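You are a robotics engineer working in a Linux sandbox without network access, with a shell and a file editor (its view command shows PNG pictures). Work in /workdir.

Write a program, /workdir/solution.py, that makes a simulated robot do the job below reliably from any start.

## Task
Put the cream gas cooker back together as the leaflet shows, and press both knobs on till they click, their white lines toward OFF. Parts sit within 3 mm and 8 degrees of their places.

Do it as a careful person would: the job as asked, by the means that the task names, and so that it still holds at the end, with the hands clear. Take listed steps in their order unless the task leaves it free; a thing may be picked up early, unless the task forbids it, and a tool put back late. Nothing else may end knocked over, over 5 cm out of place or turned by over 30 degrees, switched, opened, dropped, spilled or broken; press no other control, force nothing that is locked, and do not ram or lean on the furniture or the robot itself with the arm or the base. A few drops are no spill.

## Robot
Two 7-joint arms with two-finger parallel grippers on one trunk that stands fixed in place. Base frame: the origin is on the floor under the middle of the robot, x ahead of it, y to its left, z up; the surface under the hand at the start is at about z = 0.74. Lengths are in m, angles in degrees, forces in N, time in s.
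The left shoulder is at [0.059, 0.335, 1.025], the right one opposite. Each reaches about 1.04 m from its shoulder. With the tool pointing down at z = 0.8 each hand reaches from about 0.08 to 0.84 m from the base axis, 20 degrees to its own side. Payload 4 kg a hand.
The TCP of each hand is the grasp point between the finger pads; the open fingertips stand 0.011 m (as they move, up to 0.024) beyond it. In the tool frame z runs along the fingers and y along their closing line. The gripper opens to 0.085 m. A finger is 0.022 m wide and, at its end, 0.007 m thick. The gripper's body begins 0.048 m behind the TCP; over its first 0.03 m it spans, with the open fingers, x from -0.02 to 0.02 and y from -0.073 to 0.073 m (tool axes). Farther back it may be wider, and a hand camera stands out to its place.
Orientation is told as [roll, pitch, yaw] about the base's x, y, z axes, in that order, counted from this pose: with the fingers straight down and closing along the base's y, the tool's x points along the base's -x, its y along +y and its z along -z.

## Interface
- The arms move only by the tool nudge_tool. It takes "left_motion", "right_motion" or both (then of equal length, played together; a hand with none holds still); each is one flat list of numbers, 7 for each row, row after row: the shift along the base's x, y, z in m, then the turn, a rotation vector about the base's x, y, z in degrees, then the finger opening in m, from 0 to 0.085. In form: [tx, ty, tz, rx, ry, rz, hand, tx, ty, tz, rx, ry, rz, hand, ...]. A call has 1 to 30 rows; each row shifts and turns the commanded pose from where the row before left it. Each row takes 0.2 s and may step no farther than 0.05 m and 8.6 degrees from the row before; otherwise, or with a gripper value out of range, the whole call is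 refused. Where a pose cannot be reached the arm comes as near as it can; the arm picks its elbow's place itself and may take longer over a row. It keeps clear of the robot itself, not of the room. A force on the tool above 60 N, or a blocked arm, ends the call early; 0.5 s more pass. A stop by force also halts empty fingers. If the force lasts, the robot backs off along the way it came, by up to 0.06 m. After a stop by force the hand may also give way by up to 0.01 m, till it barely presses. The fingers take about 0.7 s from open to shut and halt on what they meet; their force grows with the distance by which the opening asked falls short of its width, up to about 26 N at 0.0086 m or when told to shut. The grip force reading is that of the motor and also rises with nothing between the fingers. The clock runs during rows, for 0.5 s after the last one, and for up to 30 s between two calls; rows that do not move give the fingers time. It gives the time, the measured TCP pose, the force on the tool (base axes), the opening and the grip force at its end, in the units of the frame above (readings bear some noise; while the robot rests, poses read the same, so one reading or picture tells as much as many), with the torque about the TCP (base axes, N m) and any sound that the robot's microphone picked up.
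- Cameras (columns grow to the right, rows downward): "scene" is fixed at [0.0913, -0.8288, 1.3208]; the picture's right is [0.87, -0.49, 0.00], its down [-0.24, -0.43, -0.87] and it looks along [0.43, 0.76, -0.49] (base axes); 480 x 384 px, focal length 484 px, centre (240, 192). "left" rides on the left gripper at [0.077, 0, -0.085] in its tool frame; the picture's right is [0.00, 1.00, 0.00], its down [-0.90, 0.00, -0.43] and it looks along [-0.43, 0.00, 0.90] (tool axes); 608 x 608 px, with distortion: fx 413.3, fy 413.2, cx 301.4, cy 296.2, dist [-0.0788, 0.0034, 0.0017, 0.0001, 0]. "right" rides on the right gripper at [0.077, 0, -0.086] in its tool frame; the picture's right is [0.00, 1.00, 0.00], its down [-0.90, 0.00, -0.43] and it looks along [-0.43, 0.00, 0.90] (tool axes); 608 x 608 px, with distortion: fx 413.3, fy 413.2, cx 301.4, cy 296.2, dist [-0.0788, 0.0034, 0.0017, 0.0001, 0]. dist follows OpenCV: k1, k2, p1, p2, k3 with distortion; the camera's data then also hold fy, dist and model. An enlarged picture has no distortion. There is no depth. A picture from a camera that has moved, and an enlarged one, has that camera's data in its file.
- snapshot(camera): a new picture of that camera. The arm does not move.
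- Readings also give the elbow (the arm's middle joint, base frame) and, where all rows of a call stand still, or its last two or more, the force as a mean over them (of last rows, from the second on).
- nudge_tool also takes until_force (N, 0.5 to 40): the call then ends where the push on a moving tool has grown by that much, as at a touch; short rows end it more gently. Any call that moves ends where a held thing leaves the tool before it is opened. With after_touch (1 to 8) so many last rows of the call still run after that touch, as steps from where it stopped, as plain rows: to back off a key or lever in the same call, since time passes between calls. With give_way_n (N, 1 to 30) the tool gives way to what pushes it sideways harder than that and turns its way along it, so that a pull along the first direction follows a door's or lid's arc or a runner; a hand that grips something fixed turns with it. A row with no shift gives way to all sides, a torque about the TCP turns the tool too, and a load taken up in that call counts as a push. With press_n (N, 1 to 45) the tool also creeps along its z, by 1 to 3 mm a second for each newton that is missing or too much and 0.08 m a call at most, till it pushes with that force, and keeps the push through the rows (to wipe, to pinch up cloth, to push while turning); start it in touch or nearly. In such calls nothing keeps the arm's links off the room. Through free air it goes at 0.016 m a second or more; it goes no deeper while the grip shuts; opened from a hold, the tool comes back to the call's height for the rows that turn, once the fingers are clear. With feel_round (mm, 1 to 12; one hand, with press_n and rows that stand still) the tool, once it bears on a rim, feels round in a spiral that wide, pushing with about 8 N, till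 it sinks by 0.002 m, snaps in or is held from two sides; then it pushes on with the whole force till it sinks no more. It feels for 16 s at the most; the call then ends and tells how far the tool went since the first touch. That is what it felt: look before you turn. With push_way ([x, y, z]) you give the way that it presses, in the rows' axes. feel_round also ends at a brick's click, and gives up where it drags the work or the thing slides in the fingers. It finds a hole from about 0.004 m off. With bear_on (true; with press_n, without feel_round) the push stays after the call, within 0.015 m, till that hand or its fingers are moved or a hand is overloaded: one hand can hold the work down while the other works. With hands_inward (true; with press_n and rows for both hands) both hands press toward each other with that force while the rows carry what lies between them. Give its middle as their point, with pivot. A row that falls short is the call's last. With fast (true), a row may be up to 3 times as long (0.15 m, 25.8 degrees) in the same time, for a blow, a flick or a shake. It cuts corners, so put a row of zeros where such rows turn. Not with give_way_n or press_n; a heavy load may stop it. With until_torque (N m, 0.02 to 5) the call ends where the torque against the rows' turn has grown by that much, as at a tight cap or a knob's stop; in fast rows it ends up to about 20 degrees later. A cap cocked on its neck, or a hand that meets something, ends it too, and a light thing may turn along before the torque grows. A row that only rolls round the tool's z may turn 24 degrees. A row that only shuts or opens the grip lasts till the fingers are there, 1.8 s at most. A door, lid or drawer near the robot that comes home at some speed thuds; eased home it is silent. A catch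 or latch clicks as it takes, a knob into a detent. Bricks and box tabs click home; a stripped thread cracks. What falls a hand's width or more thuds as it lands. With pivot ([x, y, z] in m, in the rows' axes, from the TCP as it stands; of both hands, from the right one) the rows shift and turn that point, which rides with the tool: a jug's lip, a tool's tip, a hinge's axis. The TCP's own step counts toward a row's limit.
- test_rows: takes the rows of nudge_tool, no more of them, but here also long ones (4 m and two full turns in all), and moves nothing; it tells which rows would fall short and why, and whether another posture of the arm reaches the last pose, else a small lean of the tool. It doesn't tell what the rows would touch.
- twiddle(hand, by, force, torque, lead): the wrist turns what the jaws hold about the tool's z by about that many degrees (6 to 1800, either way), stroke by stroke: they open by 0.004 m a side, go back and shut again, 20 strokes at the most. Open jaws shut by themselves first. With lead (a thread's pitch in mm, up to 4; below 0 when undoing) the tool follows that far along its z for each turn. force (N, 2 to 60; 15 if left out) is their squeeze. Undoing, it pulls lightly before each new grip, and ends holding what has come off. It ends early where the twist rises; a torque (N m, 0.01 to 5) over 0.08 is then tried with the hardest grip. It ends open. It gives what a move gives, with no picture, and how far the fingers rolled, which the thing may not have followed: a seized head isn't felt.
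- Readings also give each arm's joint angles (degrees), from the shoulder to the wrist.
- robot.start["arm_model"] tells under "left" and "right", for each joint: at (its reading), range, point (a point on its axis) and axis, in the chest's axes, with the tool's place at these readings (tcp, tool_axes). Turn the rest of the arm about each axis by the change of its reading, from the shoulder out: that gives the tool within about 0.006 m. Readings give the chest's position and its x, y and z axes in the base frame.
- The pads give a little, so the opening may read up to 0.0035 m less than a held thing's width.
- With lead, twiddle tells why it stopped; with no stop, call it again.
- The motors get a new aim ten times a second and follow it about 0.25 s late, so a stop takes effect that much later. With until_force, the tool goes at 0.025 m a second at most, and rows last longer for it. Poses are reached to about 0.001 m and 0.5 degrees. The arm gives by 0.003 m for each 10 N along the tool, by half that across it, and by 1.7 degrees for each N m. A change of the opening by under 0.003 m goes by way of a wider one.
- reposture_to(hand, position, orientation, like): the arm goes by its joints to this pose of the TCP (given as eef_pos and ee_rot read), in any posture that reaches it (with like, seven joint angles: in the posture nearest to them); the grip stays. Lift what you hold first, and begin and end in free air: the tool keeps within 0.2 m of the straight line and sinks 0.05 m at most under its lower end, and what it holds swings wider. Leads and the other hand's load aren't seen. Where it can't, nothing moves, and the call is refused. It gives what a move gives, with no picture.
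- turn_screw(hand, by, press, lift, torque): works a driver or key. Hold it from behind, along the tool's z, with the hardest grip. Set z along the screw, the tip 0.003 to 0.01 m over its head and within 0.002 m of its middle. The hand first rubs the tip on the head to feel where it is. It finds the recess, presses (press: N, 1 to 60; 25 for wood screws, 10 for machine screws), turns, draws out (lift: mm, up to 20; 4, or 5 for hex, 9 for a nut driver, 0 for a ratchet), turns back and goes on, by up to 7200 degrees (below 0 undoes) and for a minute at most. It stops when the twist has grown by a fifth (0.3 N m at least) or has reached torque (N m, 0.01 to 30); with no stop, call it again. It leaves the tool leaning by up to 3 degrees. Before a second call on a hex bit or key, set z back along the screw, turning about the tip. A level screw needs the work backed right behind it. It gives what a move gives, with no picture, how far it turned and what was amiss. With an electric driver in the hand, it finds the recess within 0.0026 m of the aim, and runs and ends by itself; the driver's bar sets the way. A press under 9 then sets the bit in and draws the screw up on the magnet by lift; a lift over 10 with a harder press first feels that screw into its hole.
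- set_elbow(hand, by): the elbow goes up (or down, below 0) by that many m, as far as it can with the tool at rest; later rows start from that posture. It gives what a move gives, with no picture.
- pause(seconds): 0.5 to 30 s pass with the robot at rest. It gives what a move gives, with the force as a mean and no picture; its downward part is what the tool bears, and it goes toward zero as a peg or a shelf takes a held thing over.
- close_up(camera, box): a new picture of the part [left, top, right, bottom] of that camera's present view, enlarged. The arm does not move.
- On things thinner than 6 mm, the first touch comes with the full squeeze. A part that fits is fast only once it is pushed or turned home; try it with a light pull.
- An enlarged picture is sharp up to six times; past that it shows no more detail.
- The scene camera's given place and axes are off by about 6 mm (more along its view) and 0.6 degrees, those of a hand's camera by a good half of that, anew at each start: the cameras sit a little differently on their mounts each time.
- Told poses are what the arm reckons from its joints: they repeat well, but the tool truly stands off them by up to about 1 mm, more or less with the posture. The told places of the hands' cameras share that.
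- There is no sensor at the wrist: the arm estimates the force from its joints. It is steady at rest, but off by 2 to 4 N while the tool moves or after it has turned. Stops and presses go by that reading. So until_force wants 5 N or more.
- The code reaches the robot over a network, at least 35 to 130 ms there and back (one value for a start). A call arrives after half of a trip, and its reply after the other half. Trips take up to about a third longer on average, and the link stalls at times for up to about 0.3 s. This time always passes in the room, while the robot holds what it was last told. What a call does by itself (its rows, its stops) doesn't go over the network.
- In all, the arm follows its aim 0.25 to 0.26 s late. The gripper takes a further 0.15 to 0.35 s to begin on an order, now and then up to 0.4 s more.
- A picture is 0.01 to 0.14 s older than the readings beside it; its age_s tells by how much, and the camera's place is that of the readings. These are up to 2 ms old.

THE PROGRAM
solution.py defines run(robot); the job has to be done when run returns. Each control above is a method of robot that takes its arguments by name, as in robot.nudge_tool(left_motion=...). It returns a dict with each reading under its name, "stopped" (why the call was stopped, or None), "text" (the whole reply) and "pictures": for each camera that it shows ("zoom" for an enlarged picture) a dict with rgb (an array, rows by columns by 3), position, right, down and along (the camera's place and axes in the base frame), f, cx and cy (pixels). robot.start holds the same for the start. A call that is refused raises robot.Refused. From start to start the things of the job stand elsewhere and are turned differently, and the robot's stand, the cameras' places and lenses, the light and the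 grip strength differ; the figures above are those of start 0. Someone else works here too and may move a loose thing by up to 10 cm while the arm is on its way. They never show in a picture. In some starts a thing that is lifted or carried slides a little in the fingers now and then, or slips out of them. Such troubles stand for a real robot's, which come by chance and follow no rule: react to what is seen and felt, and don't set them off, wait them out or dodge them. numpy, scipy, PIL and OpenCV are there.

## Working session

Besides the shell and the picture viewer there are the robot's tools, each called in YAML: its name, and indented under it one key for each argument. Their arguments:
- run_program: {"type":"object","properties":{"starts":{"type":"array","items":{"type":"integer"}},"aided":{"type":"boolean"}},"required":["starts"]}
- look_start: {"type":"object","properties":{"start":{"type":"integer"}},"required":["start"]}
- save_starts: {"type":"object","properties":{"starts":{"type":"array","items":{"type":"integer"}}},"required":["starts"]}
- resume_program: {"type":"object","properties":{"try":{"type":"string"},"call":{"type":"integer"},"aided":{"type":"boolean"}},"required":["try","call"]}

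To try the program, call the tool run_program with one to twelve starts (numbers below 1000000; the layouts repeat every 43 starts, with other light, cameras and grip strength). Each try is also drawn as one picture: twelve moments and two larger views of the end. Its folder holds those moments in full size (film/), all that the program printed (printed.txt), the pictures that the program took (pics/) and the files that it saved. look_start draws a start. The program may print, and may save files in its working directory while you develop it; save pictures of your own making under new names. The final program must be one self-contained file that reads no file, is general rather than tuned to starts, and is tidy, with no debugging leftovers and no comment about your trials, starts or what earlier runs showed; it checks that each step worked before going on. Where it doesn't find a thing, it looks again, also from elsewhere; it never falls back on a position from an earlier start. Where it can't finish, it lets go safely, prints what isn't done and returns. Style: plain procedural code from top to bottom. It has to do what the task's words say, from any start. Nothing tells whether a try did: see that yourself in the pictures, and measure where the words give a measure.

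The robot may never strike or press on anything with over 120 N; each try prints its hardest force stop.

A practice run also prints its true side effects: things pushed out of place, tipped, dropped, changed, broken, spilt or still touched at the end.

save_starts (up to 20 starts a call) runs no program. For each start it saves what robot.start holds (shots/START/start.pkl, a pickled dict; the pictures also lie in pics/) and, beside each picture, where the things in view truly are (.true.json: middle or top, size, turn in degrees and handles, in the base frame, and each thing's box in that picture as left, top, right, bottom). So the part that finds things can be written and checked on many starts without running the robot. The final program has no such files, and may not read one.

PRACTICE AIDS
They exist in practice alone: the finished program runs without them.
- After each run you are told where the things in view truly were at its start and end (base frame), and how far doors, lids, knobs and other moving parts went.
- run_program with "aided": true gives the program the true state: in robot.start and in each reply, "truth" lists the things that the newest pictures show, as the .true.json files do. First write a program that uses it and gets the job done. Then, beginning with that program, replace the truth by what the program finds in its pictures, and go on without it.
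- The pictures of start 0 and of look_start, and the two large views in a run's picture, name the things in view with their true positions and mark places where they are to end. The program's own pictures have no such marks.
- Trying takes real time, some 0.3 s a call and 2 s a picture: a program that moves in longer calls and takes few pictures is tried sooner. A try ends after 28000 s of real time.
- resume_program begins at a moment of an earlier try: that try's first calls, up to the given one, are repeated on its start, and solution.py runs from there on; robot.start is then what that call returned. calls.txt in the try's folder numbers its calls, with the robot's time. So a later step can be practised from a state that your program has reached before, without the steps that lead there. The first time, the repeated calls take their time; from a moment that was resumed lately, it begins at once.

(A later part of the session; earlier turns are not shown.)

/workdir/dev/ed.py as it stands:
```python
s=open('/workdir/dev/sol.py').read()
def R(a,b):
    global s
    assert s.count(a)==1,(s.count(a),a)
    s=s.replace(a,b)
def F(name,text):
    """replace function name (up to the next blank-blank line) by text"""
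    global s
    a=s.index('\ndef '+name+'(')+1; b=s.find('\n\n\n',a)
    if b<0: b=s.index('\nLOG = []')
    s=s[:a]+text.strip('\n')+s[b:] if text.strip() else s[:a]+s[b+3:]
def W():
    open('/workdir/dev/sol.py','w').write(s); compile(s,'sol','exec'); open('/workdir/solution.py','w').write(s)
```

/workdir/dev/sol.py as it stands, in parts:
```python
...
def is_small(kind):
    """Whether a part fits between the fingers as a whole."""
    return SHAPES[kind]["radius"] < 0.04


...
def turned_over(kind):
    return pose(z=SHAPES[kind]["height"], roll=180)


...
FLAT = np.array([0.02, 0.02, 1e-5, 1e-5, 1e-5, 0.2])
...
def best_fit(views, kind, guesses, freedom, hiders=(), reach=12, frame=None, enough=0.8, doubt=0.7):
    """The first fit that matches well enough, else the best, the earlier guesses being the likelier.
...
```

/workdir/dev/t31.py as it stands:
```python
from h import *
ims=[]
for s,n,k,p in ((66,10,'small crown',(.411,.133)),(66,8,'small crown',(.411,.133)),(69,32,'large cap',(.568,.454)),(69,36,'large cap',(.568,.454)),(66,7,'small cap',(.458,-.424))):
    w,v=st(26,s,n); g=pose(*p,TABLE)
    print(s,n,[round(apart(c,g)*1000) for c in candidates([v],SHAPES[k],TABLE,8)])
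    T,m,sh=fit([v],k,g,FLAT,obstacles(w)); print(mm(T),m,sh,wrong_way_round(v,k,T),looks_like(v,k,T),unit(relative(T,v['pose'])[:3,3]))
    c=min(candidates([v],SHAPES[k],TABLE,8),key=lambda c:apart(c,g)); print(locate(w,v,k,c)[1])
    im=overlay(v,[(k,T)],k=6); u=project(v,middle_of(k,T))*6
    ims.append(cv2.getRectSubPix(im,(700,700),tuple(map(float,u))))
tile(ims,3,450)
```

View /workdir/dev/t.png

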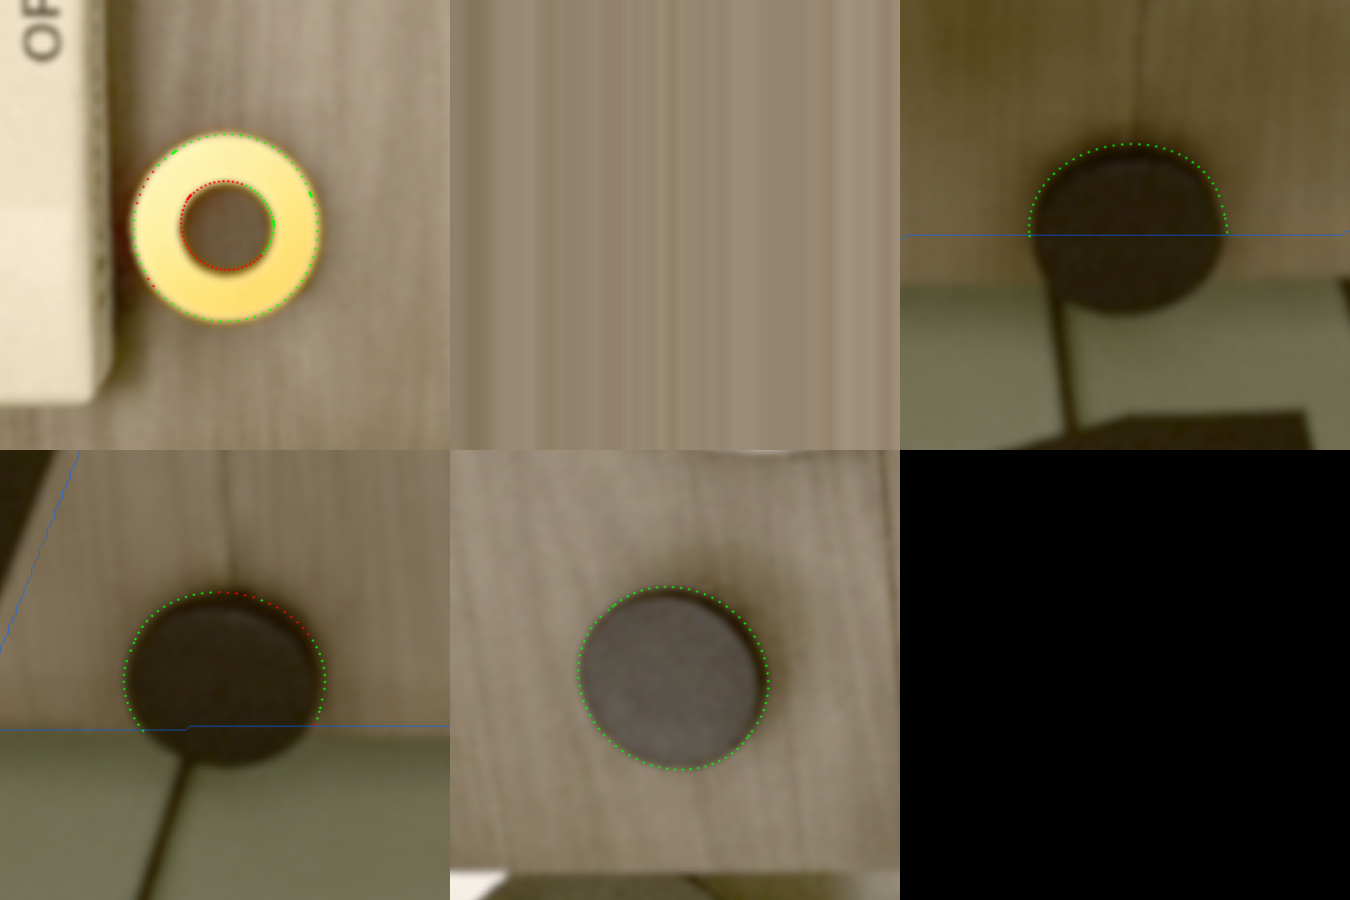

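```bash
cd /workdir/dev; python3 - <<'E'
from ed import *
R('''    least_match, least_shown = (0.7, 0.75) if is_small(kind) else (0.62, 0.55)
''','''    least_match = 0.7 if kind == "knob" else 0.62
    least_shown = 0.75 if is_small(kind) else 0.55
''')
R('''        T, match, shown = best_fit([view], kind, [T, guess @ turned_over(kind)], FLAT, hiders)
''','''        other_way = best_fit([view], kind, [guess @ turned_over(kind)], FLAT, hiders)
        if other_way[1] > match + 0.1:
            T, match, shown = other_way
''')
W()
E
python3 t31.py | head -5
```

```text
66 10 [3, 257, 188, 244, 201, 291, 297, 27]
[410.6 132.6 740.    0.   -0.   -0.7] 0.6282051282051282 1.0 False True [-0.02 -0.08  1.  ]
    loc small crown [410.6 132.6 740.0 0.0 -0.0 -1.4] 0.63 1.0 True
0.6346153846153846
66 8 [362, 372, 283, 224, 384, 316, 235, 341]
```

run_program:
  starts: [70,71,72,73,74,75,76,77,78,79,80,81]

```text
start 70: the program ran to its end; ended at 447 s after 202 calls; force stops 0; side effects: none; picture: runs/027_start70/film.png
truly, at the start (base frame, m): steel drip ring middle [0.52, 0.228, 0.749], turned 136.0 degrees; large brass burner crown middle [0.498, -0.391, 0.75], turned -21.0 degrees; large black burner cap middle [0.631, 0.422, 0.748], turned -83.0 degrees; iron pan support middle [0.72, 0.267, 0.765], turned -94.0 degrees; steel drip ring middle [0.518, -0.27, 0.749], turned -91.0 degrees; small brass burner crown middle [0.494, 0.365, 0.75], turned 83.0 degrees; small black burner cap middle [0.735, -0.208, 0.748], turned -158.0 degrees; iron pan support middle [0.707, -0.361, 0.765], turned 15.0 degrees; green cooker knob middle [0.737, 0.414, 0.751], turned -53.0 degrees; green cooker knob middle [0.484, -0.467, 0.751], turned -85.0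 degrees
truly, at the end (base frame, m): steel drip ring middle [0.641, 0.083, 0.804], turned -162.0 degrees; large brass burner crown middle [0.64, 0.083, 0.811], turned -55.0 degrees; large black burner cap middle [0.64, 0.083, 0.822], turned -102.0 degrees; iron pan support middle [0.641, 0.082, 0.82], turned -90.0 degrees; steel drip ring middle [0.64, -0.083, 0.804], turned -144.0 degrees; small brass burner crown middle [0.64, -0.083, 0.811], turned 115.0 degrees; small black burner cap middle [0.64, -0.083, 0.822], turned -149.0 degrees; iron pan support middle [0.64, -0.083, 0.82], turned 90.0 degrees; green cooker knob middle [0.527, 0.083, 0.809], turned -90.0 degrees; green cooker knob middle [0.527, -0.083, 0.809], turned -93.0 degrees

start 71: the program ran to its end; ended at 443 s after 207 calls; force stops 0; side effects: none; picture: runs/027_start71/film.png
truly, at the start (base frame, m): steel drip ring middle [0.474, 0.288, 0.749], turned -147.0 degrees; large brass burner crown middle [0.408, -0.083, 0.75], turned 152.0 degrees; large black burner cap middle [0.522, 0.445, 0.748], turned 31.0 degrees; iron pan support middle [0.686, 0.342, 0.765], turned 82.0 degrees; steel drip ring middle [0.454, -0.235, 0.749], turned -41.0 degrees; small brass burner crown middle [0.434, 0.464, 0.75], turned 47.0 degrees; small black burner cap middle [0.739, -0.116, 0.748], turned 41.0 degrees; iron pan support middle [0.637, -0.266, 0.765], turned -94.0 degrees; green cooker knob middle [0.677, 0.478, 0.751], turned 43.0 degrees; green cooker knob middle [0.455, -0.386, 0.751], turned -162.0 degrees
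truly, at the end (base frame, m): steel drip ring middle [0.59, 0.133, 0.804], turned -161.0 degrees; large brass burner crown middle [0.59, 0.133, 0.811], turned -135.0 degrees; large black burner cap middle [0.591, 0.132, 0.822], turned -1.0 degrees; iron pan support middle [0.589, 0.133, 0.82], turned 90.0 degrees; steel drip ring middle [0.591, -0.033, 0.804], turned -76.0 degrees; small brass burner crown middle [0.59, -0.034, 0.811], turned -1.0 degrees; small black burner cap middle [0.591, -0.033, 0.822], turned 121.0 degrees; iron pan support middle [0.591, -0.033, 0.82], turned -90.0 degrees; green cooker knob middle [0.477, 0.133, 0.809], turned -90.0 degrees; green cooker knob middle [0.477, -0.033, 0.809], turned -90.0 degrees

start 72: the program ran to its end; ended at 431 s after 200 calls; force stops 0; side effects: none; picture: runs/027_start72/film.png
truly, at the start (base frame, m): steel drip ring middle [0.408, 0.312, 0.749], turned 174.0 degrees; large brass burner crown middle [0.397, -0.362, 0.75], turned -28.0 degrees; large black burner cap middle [0.521, 0.459, 0.748], turned 89.0 degrees; iron pan support middle [0.607, 0.312, 0.765], turned -112.0 degrees; steel drip ring middle [0.407, -0.215, 0.749], turned -123.0 degrees; small brass burner crown middle [0.634, 0.464, 0.75], turned 42.0 degrees; small black burner cap middle [0.572, -0.364, 0.748], turned 56.0 degrees; iron pan support middle [0.62, -0.211, 0.765], turned -77.0 degrees; green cooker knob middle [0.38, 0.444, 0.751], turned 76.0 degrees; green cooker knob middle [0.762, -0.298, 0.751], turned -105.0 degrees
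truly, at the end (base frame, m): steel drip ring middle [0.54, 0.133, 0.804], turned 150.0 degrees; large brass burner crown middle [0.54, 0.133, 0.811], turned 22.0 degrees; large black burner cap middle [0.54, 0.133, 0.822], turned 50.0 degrees; iron pan support middle [0.541, 0.132, 0.82], turned -90.0 degrees; steel drip ring middle [0.54, -0.032, 0.804], turned -109.0 degrees; small brass burner crown middle [0.54, -0.033, 0.811], turned -12.0 degrees; small black burner cap middle [0.539, -0.033, 0.822], turned 88.0 degrees; iron pan support middle [0.54, -0.032, 0.82], turned -90.0 degrees; green cooker knob middle [0.427, 0.133, 0.809], turned -90.0 degrees; green cooker knob middle [0.427, -0.033, 0.809], turned -90.0 degrees

start 73: the program ran to its end; ended at 512 s after 229 calls; force stops 0; side effects: none; picture: runs/027_start73/film.png
truly, at the start (base frame, m): steel drip ring middle [0.402, 0.267, 0.749], turned -180.0 degrees; large brass burner crown middle [0.563, -0.395, 0.75], turned 99.0 degrees; large black burner cap middle [0.392, 0.412, 0.748], turned 26.0 degrees; iron pan support middle [0.571, 0.303, 0.765], turned -102.0 degrees; steel drip ring middle [0.418, -0.333, 0.749], turned 82.0 degrees; small brass burner crown middle [0.54, 0.438, 0.75], turned 162.0 degrees; small black burner cap middle [0.685, -0.409, 0.748], turned -57.0 degrees; iron pan support middle [0.614, -0.266, 0.765], turned -97.0 degrees; green cooker knob middle [0.649, 0.071, 0.751], turned -30.0 degrees; green cooker knob middle [0.652, -0.12, 0.751], turned 120.0 degrees
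truly, at the end (base frame, m): steel drip ring middle [0.541, 0.082, 0.804], turned -175.0 degrees; large brass burner crown middle [0.54, 0.083, 0.811], turned 146.0 degrees; large black burner cap middle [0.54, 0.083, 0.822], turned -14.0 degrees; iron pan support middle [0.539, 0.083, 0.82], turned -90.0 degrees; steel drip ring middle [0.541, -0.083, 0.804], turned 113.0 degrees; small brass burner crown middle [0.541, -0.083, 0.811], turned 77.0 degrees; small black burner cap middle [0.54, -0.082, 0.822], turned -23.0 degrees; iron pan support middle [0.54, -0.083, 0.82], turned -90.0 degrees; green cooker knob middle [0.427, 0.083, 0.809], turned -88.0 degrees; green cooker knob middle [0.427, -0.083, 0.809], turned -89.0 degrees

start 74: the program ran to its end; ended at 438 s after 201 calls; force stops 0; side effects: none; picture: runs/027_start74/film.png
truly, at the start (base frame, m): steel drip ring middle [0.521, 0.302, 0.749], turned 180.0 degrees; large brass burner crown middle [0.589, -0.435, 0.75], turned 2.0 degrees; large black burner cap middle [0.582, 0.416, 0.748], turned -108.0 degrees; iron pan support middle [0.723, 0.281, 0.765], turned -85.0 degrees; steel drip ring middle [0.475, -0.283, 0.749], turned 101.0 degrees; small brass burner crown middle [0.475, 0.462, 0.75], turned -142.0 degrees; small black burner cap middle [0.472, -0.407, 0.748], turned 53.0 degrees; iron pan support middle [0.655, -0.257, 0.765], turned 13.0 degrees; green cooker knob middle [0.736, 0.407, 0.751], turned 156.0 degrees; green cooker knob middle [0.797, -0.389, 0.751], turned 91.0 degrees
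truly, at the end (base frame, m): steel drip ring middle [0.641, 0.082, 0.804], turned -124.0 degrees; large brass burner crown middle [0.64, 0.083, 0.811], turned 67.0 degrees; large black burner cap middle [0.641, 0.082, 0.822], turned -139.0 degrees; iron pan support middle [0.64, 0.082, 0.82], turned -90.0 degrees; steel drip ring middle [0.64, -0.083, 0.804], turned 61.0 degrees; small brass burner crown middle [0.64, -0.083, 0.811], turned 148.0 degrees; small black burner cap middle [0.64, -0.083, 0.822], turned 83.0 degrees; iron pan support middle [0.64, -0.084, 0.82], turned 0.0 degrees; green cooker knob middle [0.527, 0.083, 0.809], turned -90.0 degrees; green cooker knob middle [0.527, -0.083, 0.809], turned -90.0 degrees

start 75: the program ran to its end; ended at 420 s after 200 calls; force stops 0; side effects: none; picture: runs/027_start75/film.png
truly, at the start (base frame, m): steel drip ring middle [0.387, 0.3, 0.749], turned -37.0 degrees; large brass burner crown middle [0.374, -0.448, 0.75], turned -164.0 degrees; large black burner cap middle [0.482, 0.434, 0.748], turned -158.0 degrees; iron pan support middle [0.579, 0.3, 0.765], turned -88.0 degrees; steel drip ring middle [0.386, -0.27, 0.749], turned 29.0 degrees; small brass burner crown middle [0.367, 0.421, 0.75], turned -177.0 degrees; small black burner cap middle [0.619, -0.415, 0.748], turned 64.0 degrees; iron pan support middle [0.572, -0.271, 0.765], turned -8.0 degrees; green cooker knob middle [0.655, 0.445, 0.751], turned 64.0 degrees; green cooker knob middle [0.486, -0.442, 0.751], turned -164.0 degrees
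truly, at the end (base frame, m): steel drip ring middle [0.54, 0.082, 0.804], turned -64.0 degrees; large brass burner crown middle [0.54, 0.083, 0.811], turned -104.0 degrees; large black burner cap middle [0.54, 0.083, 0.822], turned 173.0 degrees; iron pan support middle [0.541, 0.082, 0.82], turned -90.0 degrees; steel drip ring middle [0.54, -0.082, 0.804], turned 51.0 degrees; small brass burner crown middle [0.54, -0.083, 0.811], turned 71.0 degrees; small black burner cap middle [0.54, -0.083, 0.822], turned 104.0 degrees; iron pan support middle [0.54, -0.083, 0.82], turned 0.0 degrees; green cooker knob middle [0.427, 0.083, 0.809], turned -91.0 degrees; green cooker knob middle [0.427, -0.083, 0.809], turned -90.0 degrees

start 76: the program ran to its end; ended at 438 s after 200 calls; force stops 0; side effects: none; picture: runs/027_start76/film.png
truly, at the start (base frame, m): steel drip ring middle [0.524, 0.312, 0.749], turned 77.0 degrees; large brass burner crown middle [0.461, -0.342, 0.75], turned 2.0 degrees; large black burner cap middle [0.528, 0.458, 0.748], turned -58.0 degrees; iron pan support middle [0.7, 0.294, 0.765], turned -89.0 degrees; steel drip ring middle [0.496, -0.202, 0.749], turned -2.0 degrees; small brass burner crown middle [0.4, 0.418, 0.75], turned -107.0 degrees; small black burner cap middle [0.581, -0.342, 0.748], turned -147.0 degrees; iron pan support middle [0.679, -0.2, 0.765], turned 15.0 degrees; green cooker knob middle [0.398, 0.482, 0.751], turned 166.0 degrees; green cooker knob middle [0.739, -0.38, 0.751], turned -131.0 degrees
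truly, at the end (base frame, m): steel drip ring middle [0.59, 0.133, 0.804], turned 45.0 degrees; large brass burner crown middle [0.59, 0.133, 0.811], turned -16.0 degrees; large black burner cap middle [0.59, 0.133, 0.822], turned -89.0 degrees; iron pan support middle [0.59, 0.132, 0.82], turned -90.0 degrees; steel drip ring middle [0.591, -0.033, 0.804], turned -43.0 degrees; small brass burner crown middle [0.59, -0.033, 0.811], turned -141.0 degrees; small black burner cap middle [0.59, -0.032, 0.822], turned -116.0 degrees; iron pan support middle [0.591, -0.033, 0.82], turned 0.0 degrees; green cooker knob middle [0.477, 0.133, 0.809], turned -90.0 degrees; green cooker knob middle [0.477, -0.033, 0.809], turned -90.0 degrees

start 77: the program ran to its end; ended at 474 s after 218 calls; force stops 0; side effects: none; picture: runs/027_start77/film.png
truly, at the start (base frame, m): steel drip ring middle [0.392, 0.28, 0.749], turned -66.0 degrees; large brass burner crown middle [0.347, -0.39, 0.75], turned 95.0 degrees; large black burner cap middle [0.673, 0.43, 0.748], turned -19.0 degrees; iron pan support middle [0.631, 0.248, 0.765], turned -98.0 degrees; steel drip ring middle [0.392, -0.261, 0.749], turned 169.0 degrees; small brass burner crown middle [0.43, 0.417, 0.75], turned -49.0 degrees; small black burner cap middle [0.48, -0.413, 0.748], turned -178.0 degrees; iron pan support middle [0.568, -0.268, 0.765], turned -85.0 degrees; green cooker knob middle [0.589, 0.424, 0.751], turned 92.0 degrees; green cooker knob middle [0.715, -0.279, 0.751], turned 13.0 degrees
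truly, at the end (base frame, m): steel drip ring middle [0.541, 0.082, 0.804], turned -88.0 degrees; large brass burner crown middle [0.54, 0.082, 0.811], turned -124.0 degrees; large black burner cap middle [0.541, 0.082, 0.822], turned -49.0 degrees; iron pan support middle [0.54, 0.082, 0.82], turned -90.0 degrees; steel drip ring middle [0.541, -0.083, 0.804], turned -167.0 degrees; small brass burner crown middle [0.54, -0.083, 0.811], turned -170.0 degrees; small black burner cap middle [0.54, -0.082, 0.822], turned -139.0 degrees; iron pan support middle [0.54, -0.083, 0.82], turned -90.0 degrees; green cooker knob middle [0.427, 0.083, 0.809], turned -90.0 degrees; green cooker knob middle [0.427, -0.083, 0.809], turned -90.0 degrees

start 78: the program ran to its end; ended at 449 s after 206 calls; force stops 0; side effects: none; picture: runs/027_start78/film.png
truly, at the start (base frame, m): steel drip ring middle [0.482, 0.315, 0.749], turned -92.0 degrees; large brass burner crown middle [0.476, -0.445, 0.75], turned 17.0 degrees; large black burner cap middle [0.61, 0.394, 0.748], turned 160.0 degrees; iron pan support middle [0.722, 0.246, 0.765], turned -109.0 degrees; steel drip ring middle [0.511, -0.242, 0.749], turned 114.0 degrees; small brass burner crown middle [0.444, -0.005, 0.75], turned -93.0 degrees; small black burner cap middle [0.612, -0.422, 0.748], turned 109.0 degrees; iron pan support middle [0.742, -0.29, 0.765], turned -88.0 degrees; green cooker knob middle [0.74, 0.371, 0.751], turned -9.0 degrees; green cooker knob middle [0.517, -0.357, 0.751], turned -29.0 degrees
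truly, at the end (base frame, m): steel drip ring middle [0.64, 0.082, 0.804], turned -75.0 degrees; large brass burner crown middle [0.64, 0.083, 0.811], turned 78.0 degrees; large black burner cap middle [0.64, 0.083, 0.822], turned 131.0 degrees; iron pan support middle [0.64, 0.083, 0.82], turned 180.0 degrees; steel drip ring middle [0.641, -0.083, 0.804], turned 65.0 degrees; small brass burner crown middle [0.64, -0.083, 0.811], turned -153.0 degrees; small black burner cap middle [0.639, -0.083, 0.822], turned 137.0 degrees; iron pan support middle [0.64, -0.083, 0.82], turned 0.0 degrees; green cooker knob middle [0.527, 0.083, 0.809], turned -90.0 degrees; green cooker knob middle [0.527, -0.083, 0.809], turned -90.0 degrees

start 79: the program ran to its end; ended at 472 s after 224 calls; force stops 0; side effects: none; picture: runs/027_start79/film.png
truly, at the start (base frame, m): steel drip ring middle [0.389, 0.265, 0.749], turned 180.0 degrees; large brass burner crown middle [0.356, -0.026, 0.75], turned 170.0 degrees; large black burner cap middle [0.53, 0.414, 0.748], turned 152.0 degrees; iron pan support middle [0.63, 0.251, 0.765], turned 151.0 degrees; steel drip ring middle [0.401, -0.387, 0.749], turned 143.0 degrees; small brass burner crown middle [0.378, 0.39, 0.75], turned 175.0 degrees; small black burner cap middle [0.532, -0.435, 0.748], turned -8.0 degrees; iron pan support middle [0.602, -0.257, 0.765], turned -80.0 degrees; green cooker knob middle [0.719, 0.413, 0.751], turned -51.0 degrees; green cooker knob middle [0.694, -0.405, 0.751], turned 7.0 degrees; cooker leaflet middle [0.868, -0.001, 0.873], turned -90.0 degrees
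truly, at the end (base frame, m): steel drip ring middle [0.54, 0.083, 0.804], turned 159.0 degrees; large brass burner crown middle [0.54, 0.083, 0.811], turned -129.0 degrees; large black burner cap middle [0.539, 0.083, 0.822], turned 111.0 degrees; iron pan support middle [0.54, 0.083, 0.82], turned 180.0 degrees; steel drip ring middle [0.541, -0.083, 0.804], turned -176.0 degrees; small brass burner crown middle [0.54, -0.083, 0.811], turned 171.0 degrees; small black burner cap middle [0.54, -0.082, 0.822], turned 27.0 degrees; iron pan support middle [0.54, -0.083, 0.82], turned -90.0 degrees; green cooker knob middle [0.427, 0.083, 0.809], turned -89.0 degrees; green cooker knob middle [0.427, -0.083, 0.809], turned -90.0 degrees

start 80: the program ran to its end; ended at 498 s after 230 calls; force stops 0; side effects: none; picture: runs/027_start80/film.png
truly, at the start (base frame, m): steel drip ring middle [0.45, 0.308, 0.749], turned -55.0 degrees; large brass burner crown middle [0.416, -0.425, 0.75], turned -37.0 degrees; large black burner cap middle [0.515, 0.45, 0.748], turned 60.0 degrees; iron pan support middle [0.668, 0.338, 0.765], turned 88.0 degrees; steel drip ring middle [0.448, -0.2, 0.749], turned -84.0 degrees; small brass burner crown middle [0.411, 0.48, 0.75], turned 129.0 degrees; small black burner cap middle [0.521, -0.349, 0.748], turned -28.0 degrees; iron pan support middle [0.639, -0.209, 0.765], turned -104.0 degrees; green cooker knob middle [0.708, 0.476, 0.751], turned 61.0 degrees; green cooker knob middle [0.691, -0.394, 0.751], turned -69.0 degrees
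truly, at the end (base frame, m): steel drip ring middle [0.59, 0.134, 0.804], turned -113.0 degrees; large brass burner crown middle [0.591, 0.133, 0.811], turned 48.0 degrees; large black burner cap middle [0.59, 0.132, 0.822], turned 20.0 degrees; iron pan support middle [0.591, 0.132, 0.82], turned 90.0 degrees; steel drip ring middle [0.59, -0.033, 0.804], turned -134.0 degrees; small brass burner crown middle [0.59, -0.034, 0.811], turned 101.0 degrees; small black burner cap middle [0.59, -0.033, 0.822], turned 3.0 degrees; iron pan support middle [0.59, -0.033, 0.82], turned -90.0 degrees; green cooker knob middle [0.477, 0.133, 0.809], turned -90.0 degrees; green cooker knob middle [0.477, -0.033, 0.809], turned -92.0 degrees

start 81: the program ran to its end; ended at 428 s after 205 calls; force stops 0; side effects: none; picture: runs/027_start81/film.png
truly, at the start (base frame, m): steel drip ring middle [0.451, 0.293, 0.749], turned 55.0 degrees; large brass burner crown middle [0.385, -0.36, 0.75], turned -169.0 degrees; large black burner cap middle [0.802, 0.416, 0.748], turned 134.0 degrees; iron pan support middle [0.623, 0.309, 0.765], turned -86.0 degrees; steel drip ring middle [0.469, -0.182, 0.749], turned -114.0 degrees; small brass burner crown middle [0.39, 0.439, 0.75], turned 37.0 degrees; small black burner cap middle [0.681, -0.35, 0.748], turned -11.0 degrees; iron pan support middle [0.68, -0.209, 0.765], turned -81.0 degrees; green cooker knob middle [0.606, 0.472, 0.751], turned -34.0 degrees; green cooker knob middle [0.484, -0.323, 0.751], turned -118.0 degrees
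truly, at the end (base frame, m): steel drip ring middle [0.59, 0.133, 0.804], turned 65.0 degrees; large brass burner crown middle [0.59, 0.133, 0.811], turned -5.0 degrees; large black burner cap middle [0.59, 0.132, 0.822], turned 65.0 degrees; iron pan support middle [0.591, 0.133, 0.82], turned -90.0 degrees; steel drip ring middle [0.59, -0.034, 0.804], turned -165.0 degrees; small brass burner crown middle [0.59, -0.033, 0.811], turned -15.0 degrees; small black burner cap middle [0.589, -0.033, 0.822], turned 19.0 degrees; iron pan support middle [0.591, -0.034, 0.82], turned -90.0 degrees; green cooker knob middle [0.477, 0.133, 0.809], turned -89.0 degrees; green cooker knob middle [0.477, -0.033, 0.809], turned -90.0 degrees
```

```bash
cd /workdir/dev; python3 sm.py 27 27 | uniq | head -80; wc -l sol.py; grep -c '#DBG' sol.py
```

```text
== 027_start81 plans 10 pics 50 search 2 
 132.2   HELD drip ring [0.3 -1.9 -3.0 -0.5 0.6 -0.2] 0.54 0.63
 140.3   DOWN [-0.4 0 2.1 0 0 0.3] [0.4, -0.8, 1.5] True []
 211.0   HELD large crown [1.6 0.2 -6.7 -0.3 -0.4 0] 0.86 0.86
 279.0   HELD large cap [3.1 0.2 -1.9 -4.0 0.6 -0.2] 0.73 0.74
 285.5   DOWN [0.1 0.1 5.1 0.1 0.5 -0.1] [-0.4, -0.7, -3.9] True []
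== 027_start77 plans 11 pics 54 search 4 
 168.0   | heard: thud
 168.0   | stopped (left hand): the held thing left the tool; the commanded pose is now the measured one [576.5 68.9 899.2 0.3 0.8 64.5]
 168.0   at left [538.9 -83.6 893.8 0 0 49.6] J [25 43 -1 69  0 67 88] FAILED [576.5 68.9 899.2 0.3 0.8 64.5]
 176.9   NEW small crown [529.4 314.3 740 0 0 0.2]
== 027_start73 plans 11 pics 59 search 9 
 177.4   HELD drip ring [-2.7 -0.9 0.5 -0.6 0 -0.8] 0.67 0.63
 199.7   GONE small crown [539.7 437.0 740 0 0 -1.2]
 199.7   NEW small crown [464.2 399.9 740 0 0 3.4]
 438.0   DOWN [0 0.6 7.6 0.1 0 0] [0.4, 0.7, -0.5] True []
== 027_start70 plans 10 pics 50 search 3 
== 027_start72 plans 10 pics 49 search 2 
 377.3   PRESS [425.8 -32.0 826.7 0.4 -5.1 -17.8] [0.5, -0.6, 5.2] ['snap']
== 027_start79 plans 11 pics 58 search 6 
 242.3   GONE small cap [531.4 -435.2 740 0 0 3.0]
 257.5 !! stray small cap [470.6 -446.1 738.7 -1.0 1.7 97.4] 2 0.99 -1.6
 263.3 !! stray small cap [470.4 -445.8 739.1 -0.3 1.2 101.9] 1 0.99 -1.1
== 027_start80 plans 13 pics 57 search 3 
 125.4 !! wrong width
 134.5   GONE drip ring [450.4 308.3 740 0 0 7.8]
 134.5   NEW drip ring [505.6 300.2 740 0 0 0]
 159.1   | stopped in row 7 (left hand): the held thing left the tool; the commanded pose is now the measured one [551.0 338.0 871.8 9.4 0.1 129.8]
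 169.1   NEW drip ring [508.1 300.2 740 0 0 0]
== 027_start74 plans 10 pics 49 search 2 
== 027_start75 plans 10 pics 49 search 2 
== 027_start76 plans 10 pics 49 search 2 
== 027_start78 plans 11 pics 52 search 3 
  94.4   HELD drip ring [3.4 1.8 1.1 0.4 0 -0.3] 0.68 0.64
 124.4   GONE drip ring [482.0 313.7 740 0 0 -2.1]
 124.4   NEW drip ring [568.5 270.5 740 0 0 0]
== 027_start71 plans 10 pics 52 search 5 
 107.8   HELD drip ring [2.6 1.2 2.2 0.1 -0.3 0.1] 0.74 0.62
 115.8   DOWN [0.4 0 2.2 -0.1 0 0] [-0.5, 0, 1.1] True []
1337 sol.py
47
```

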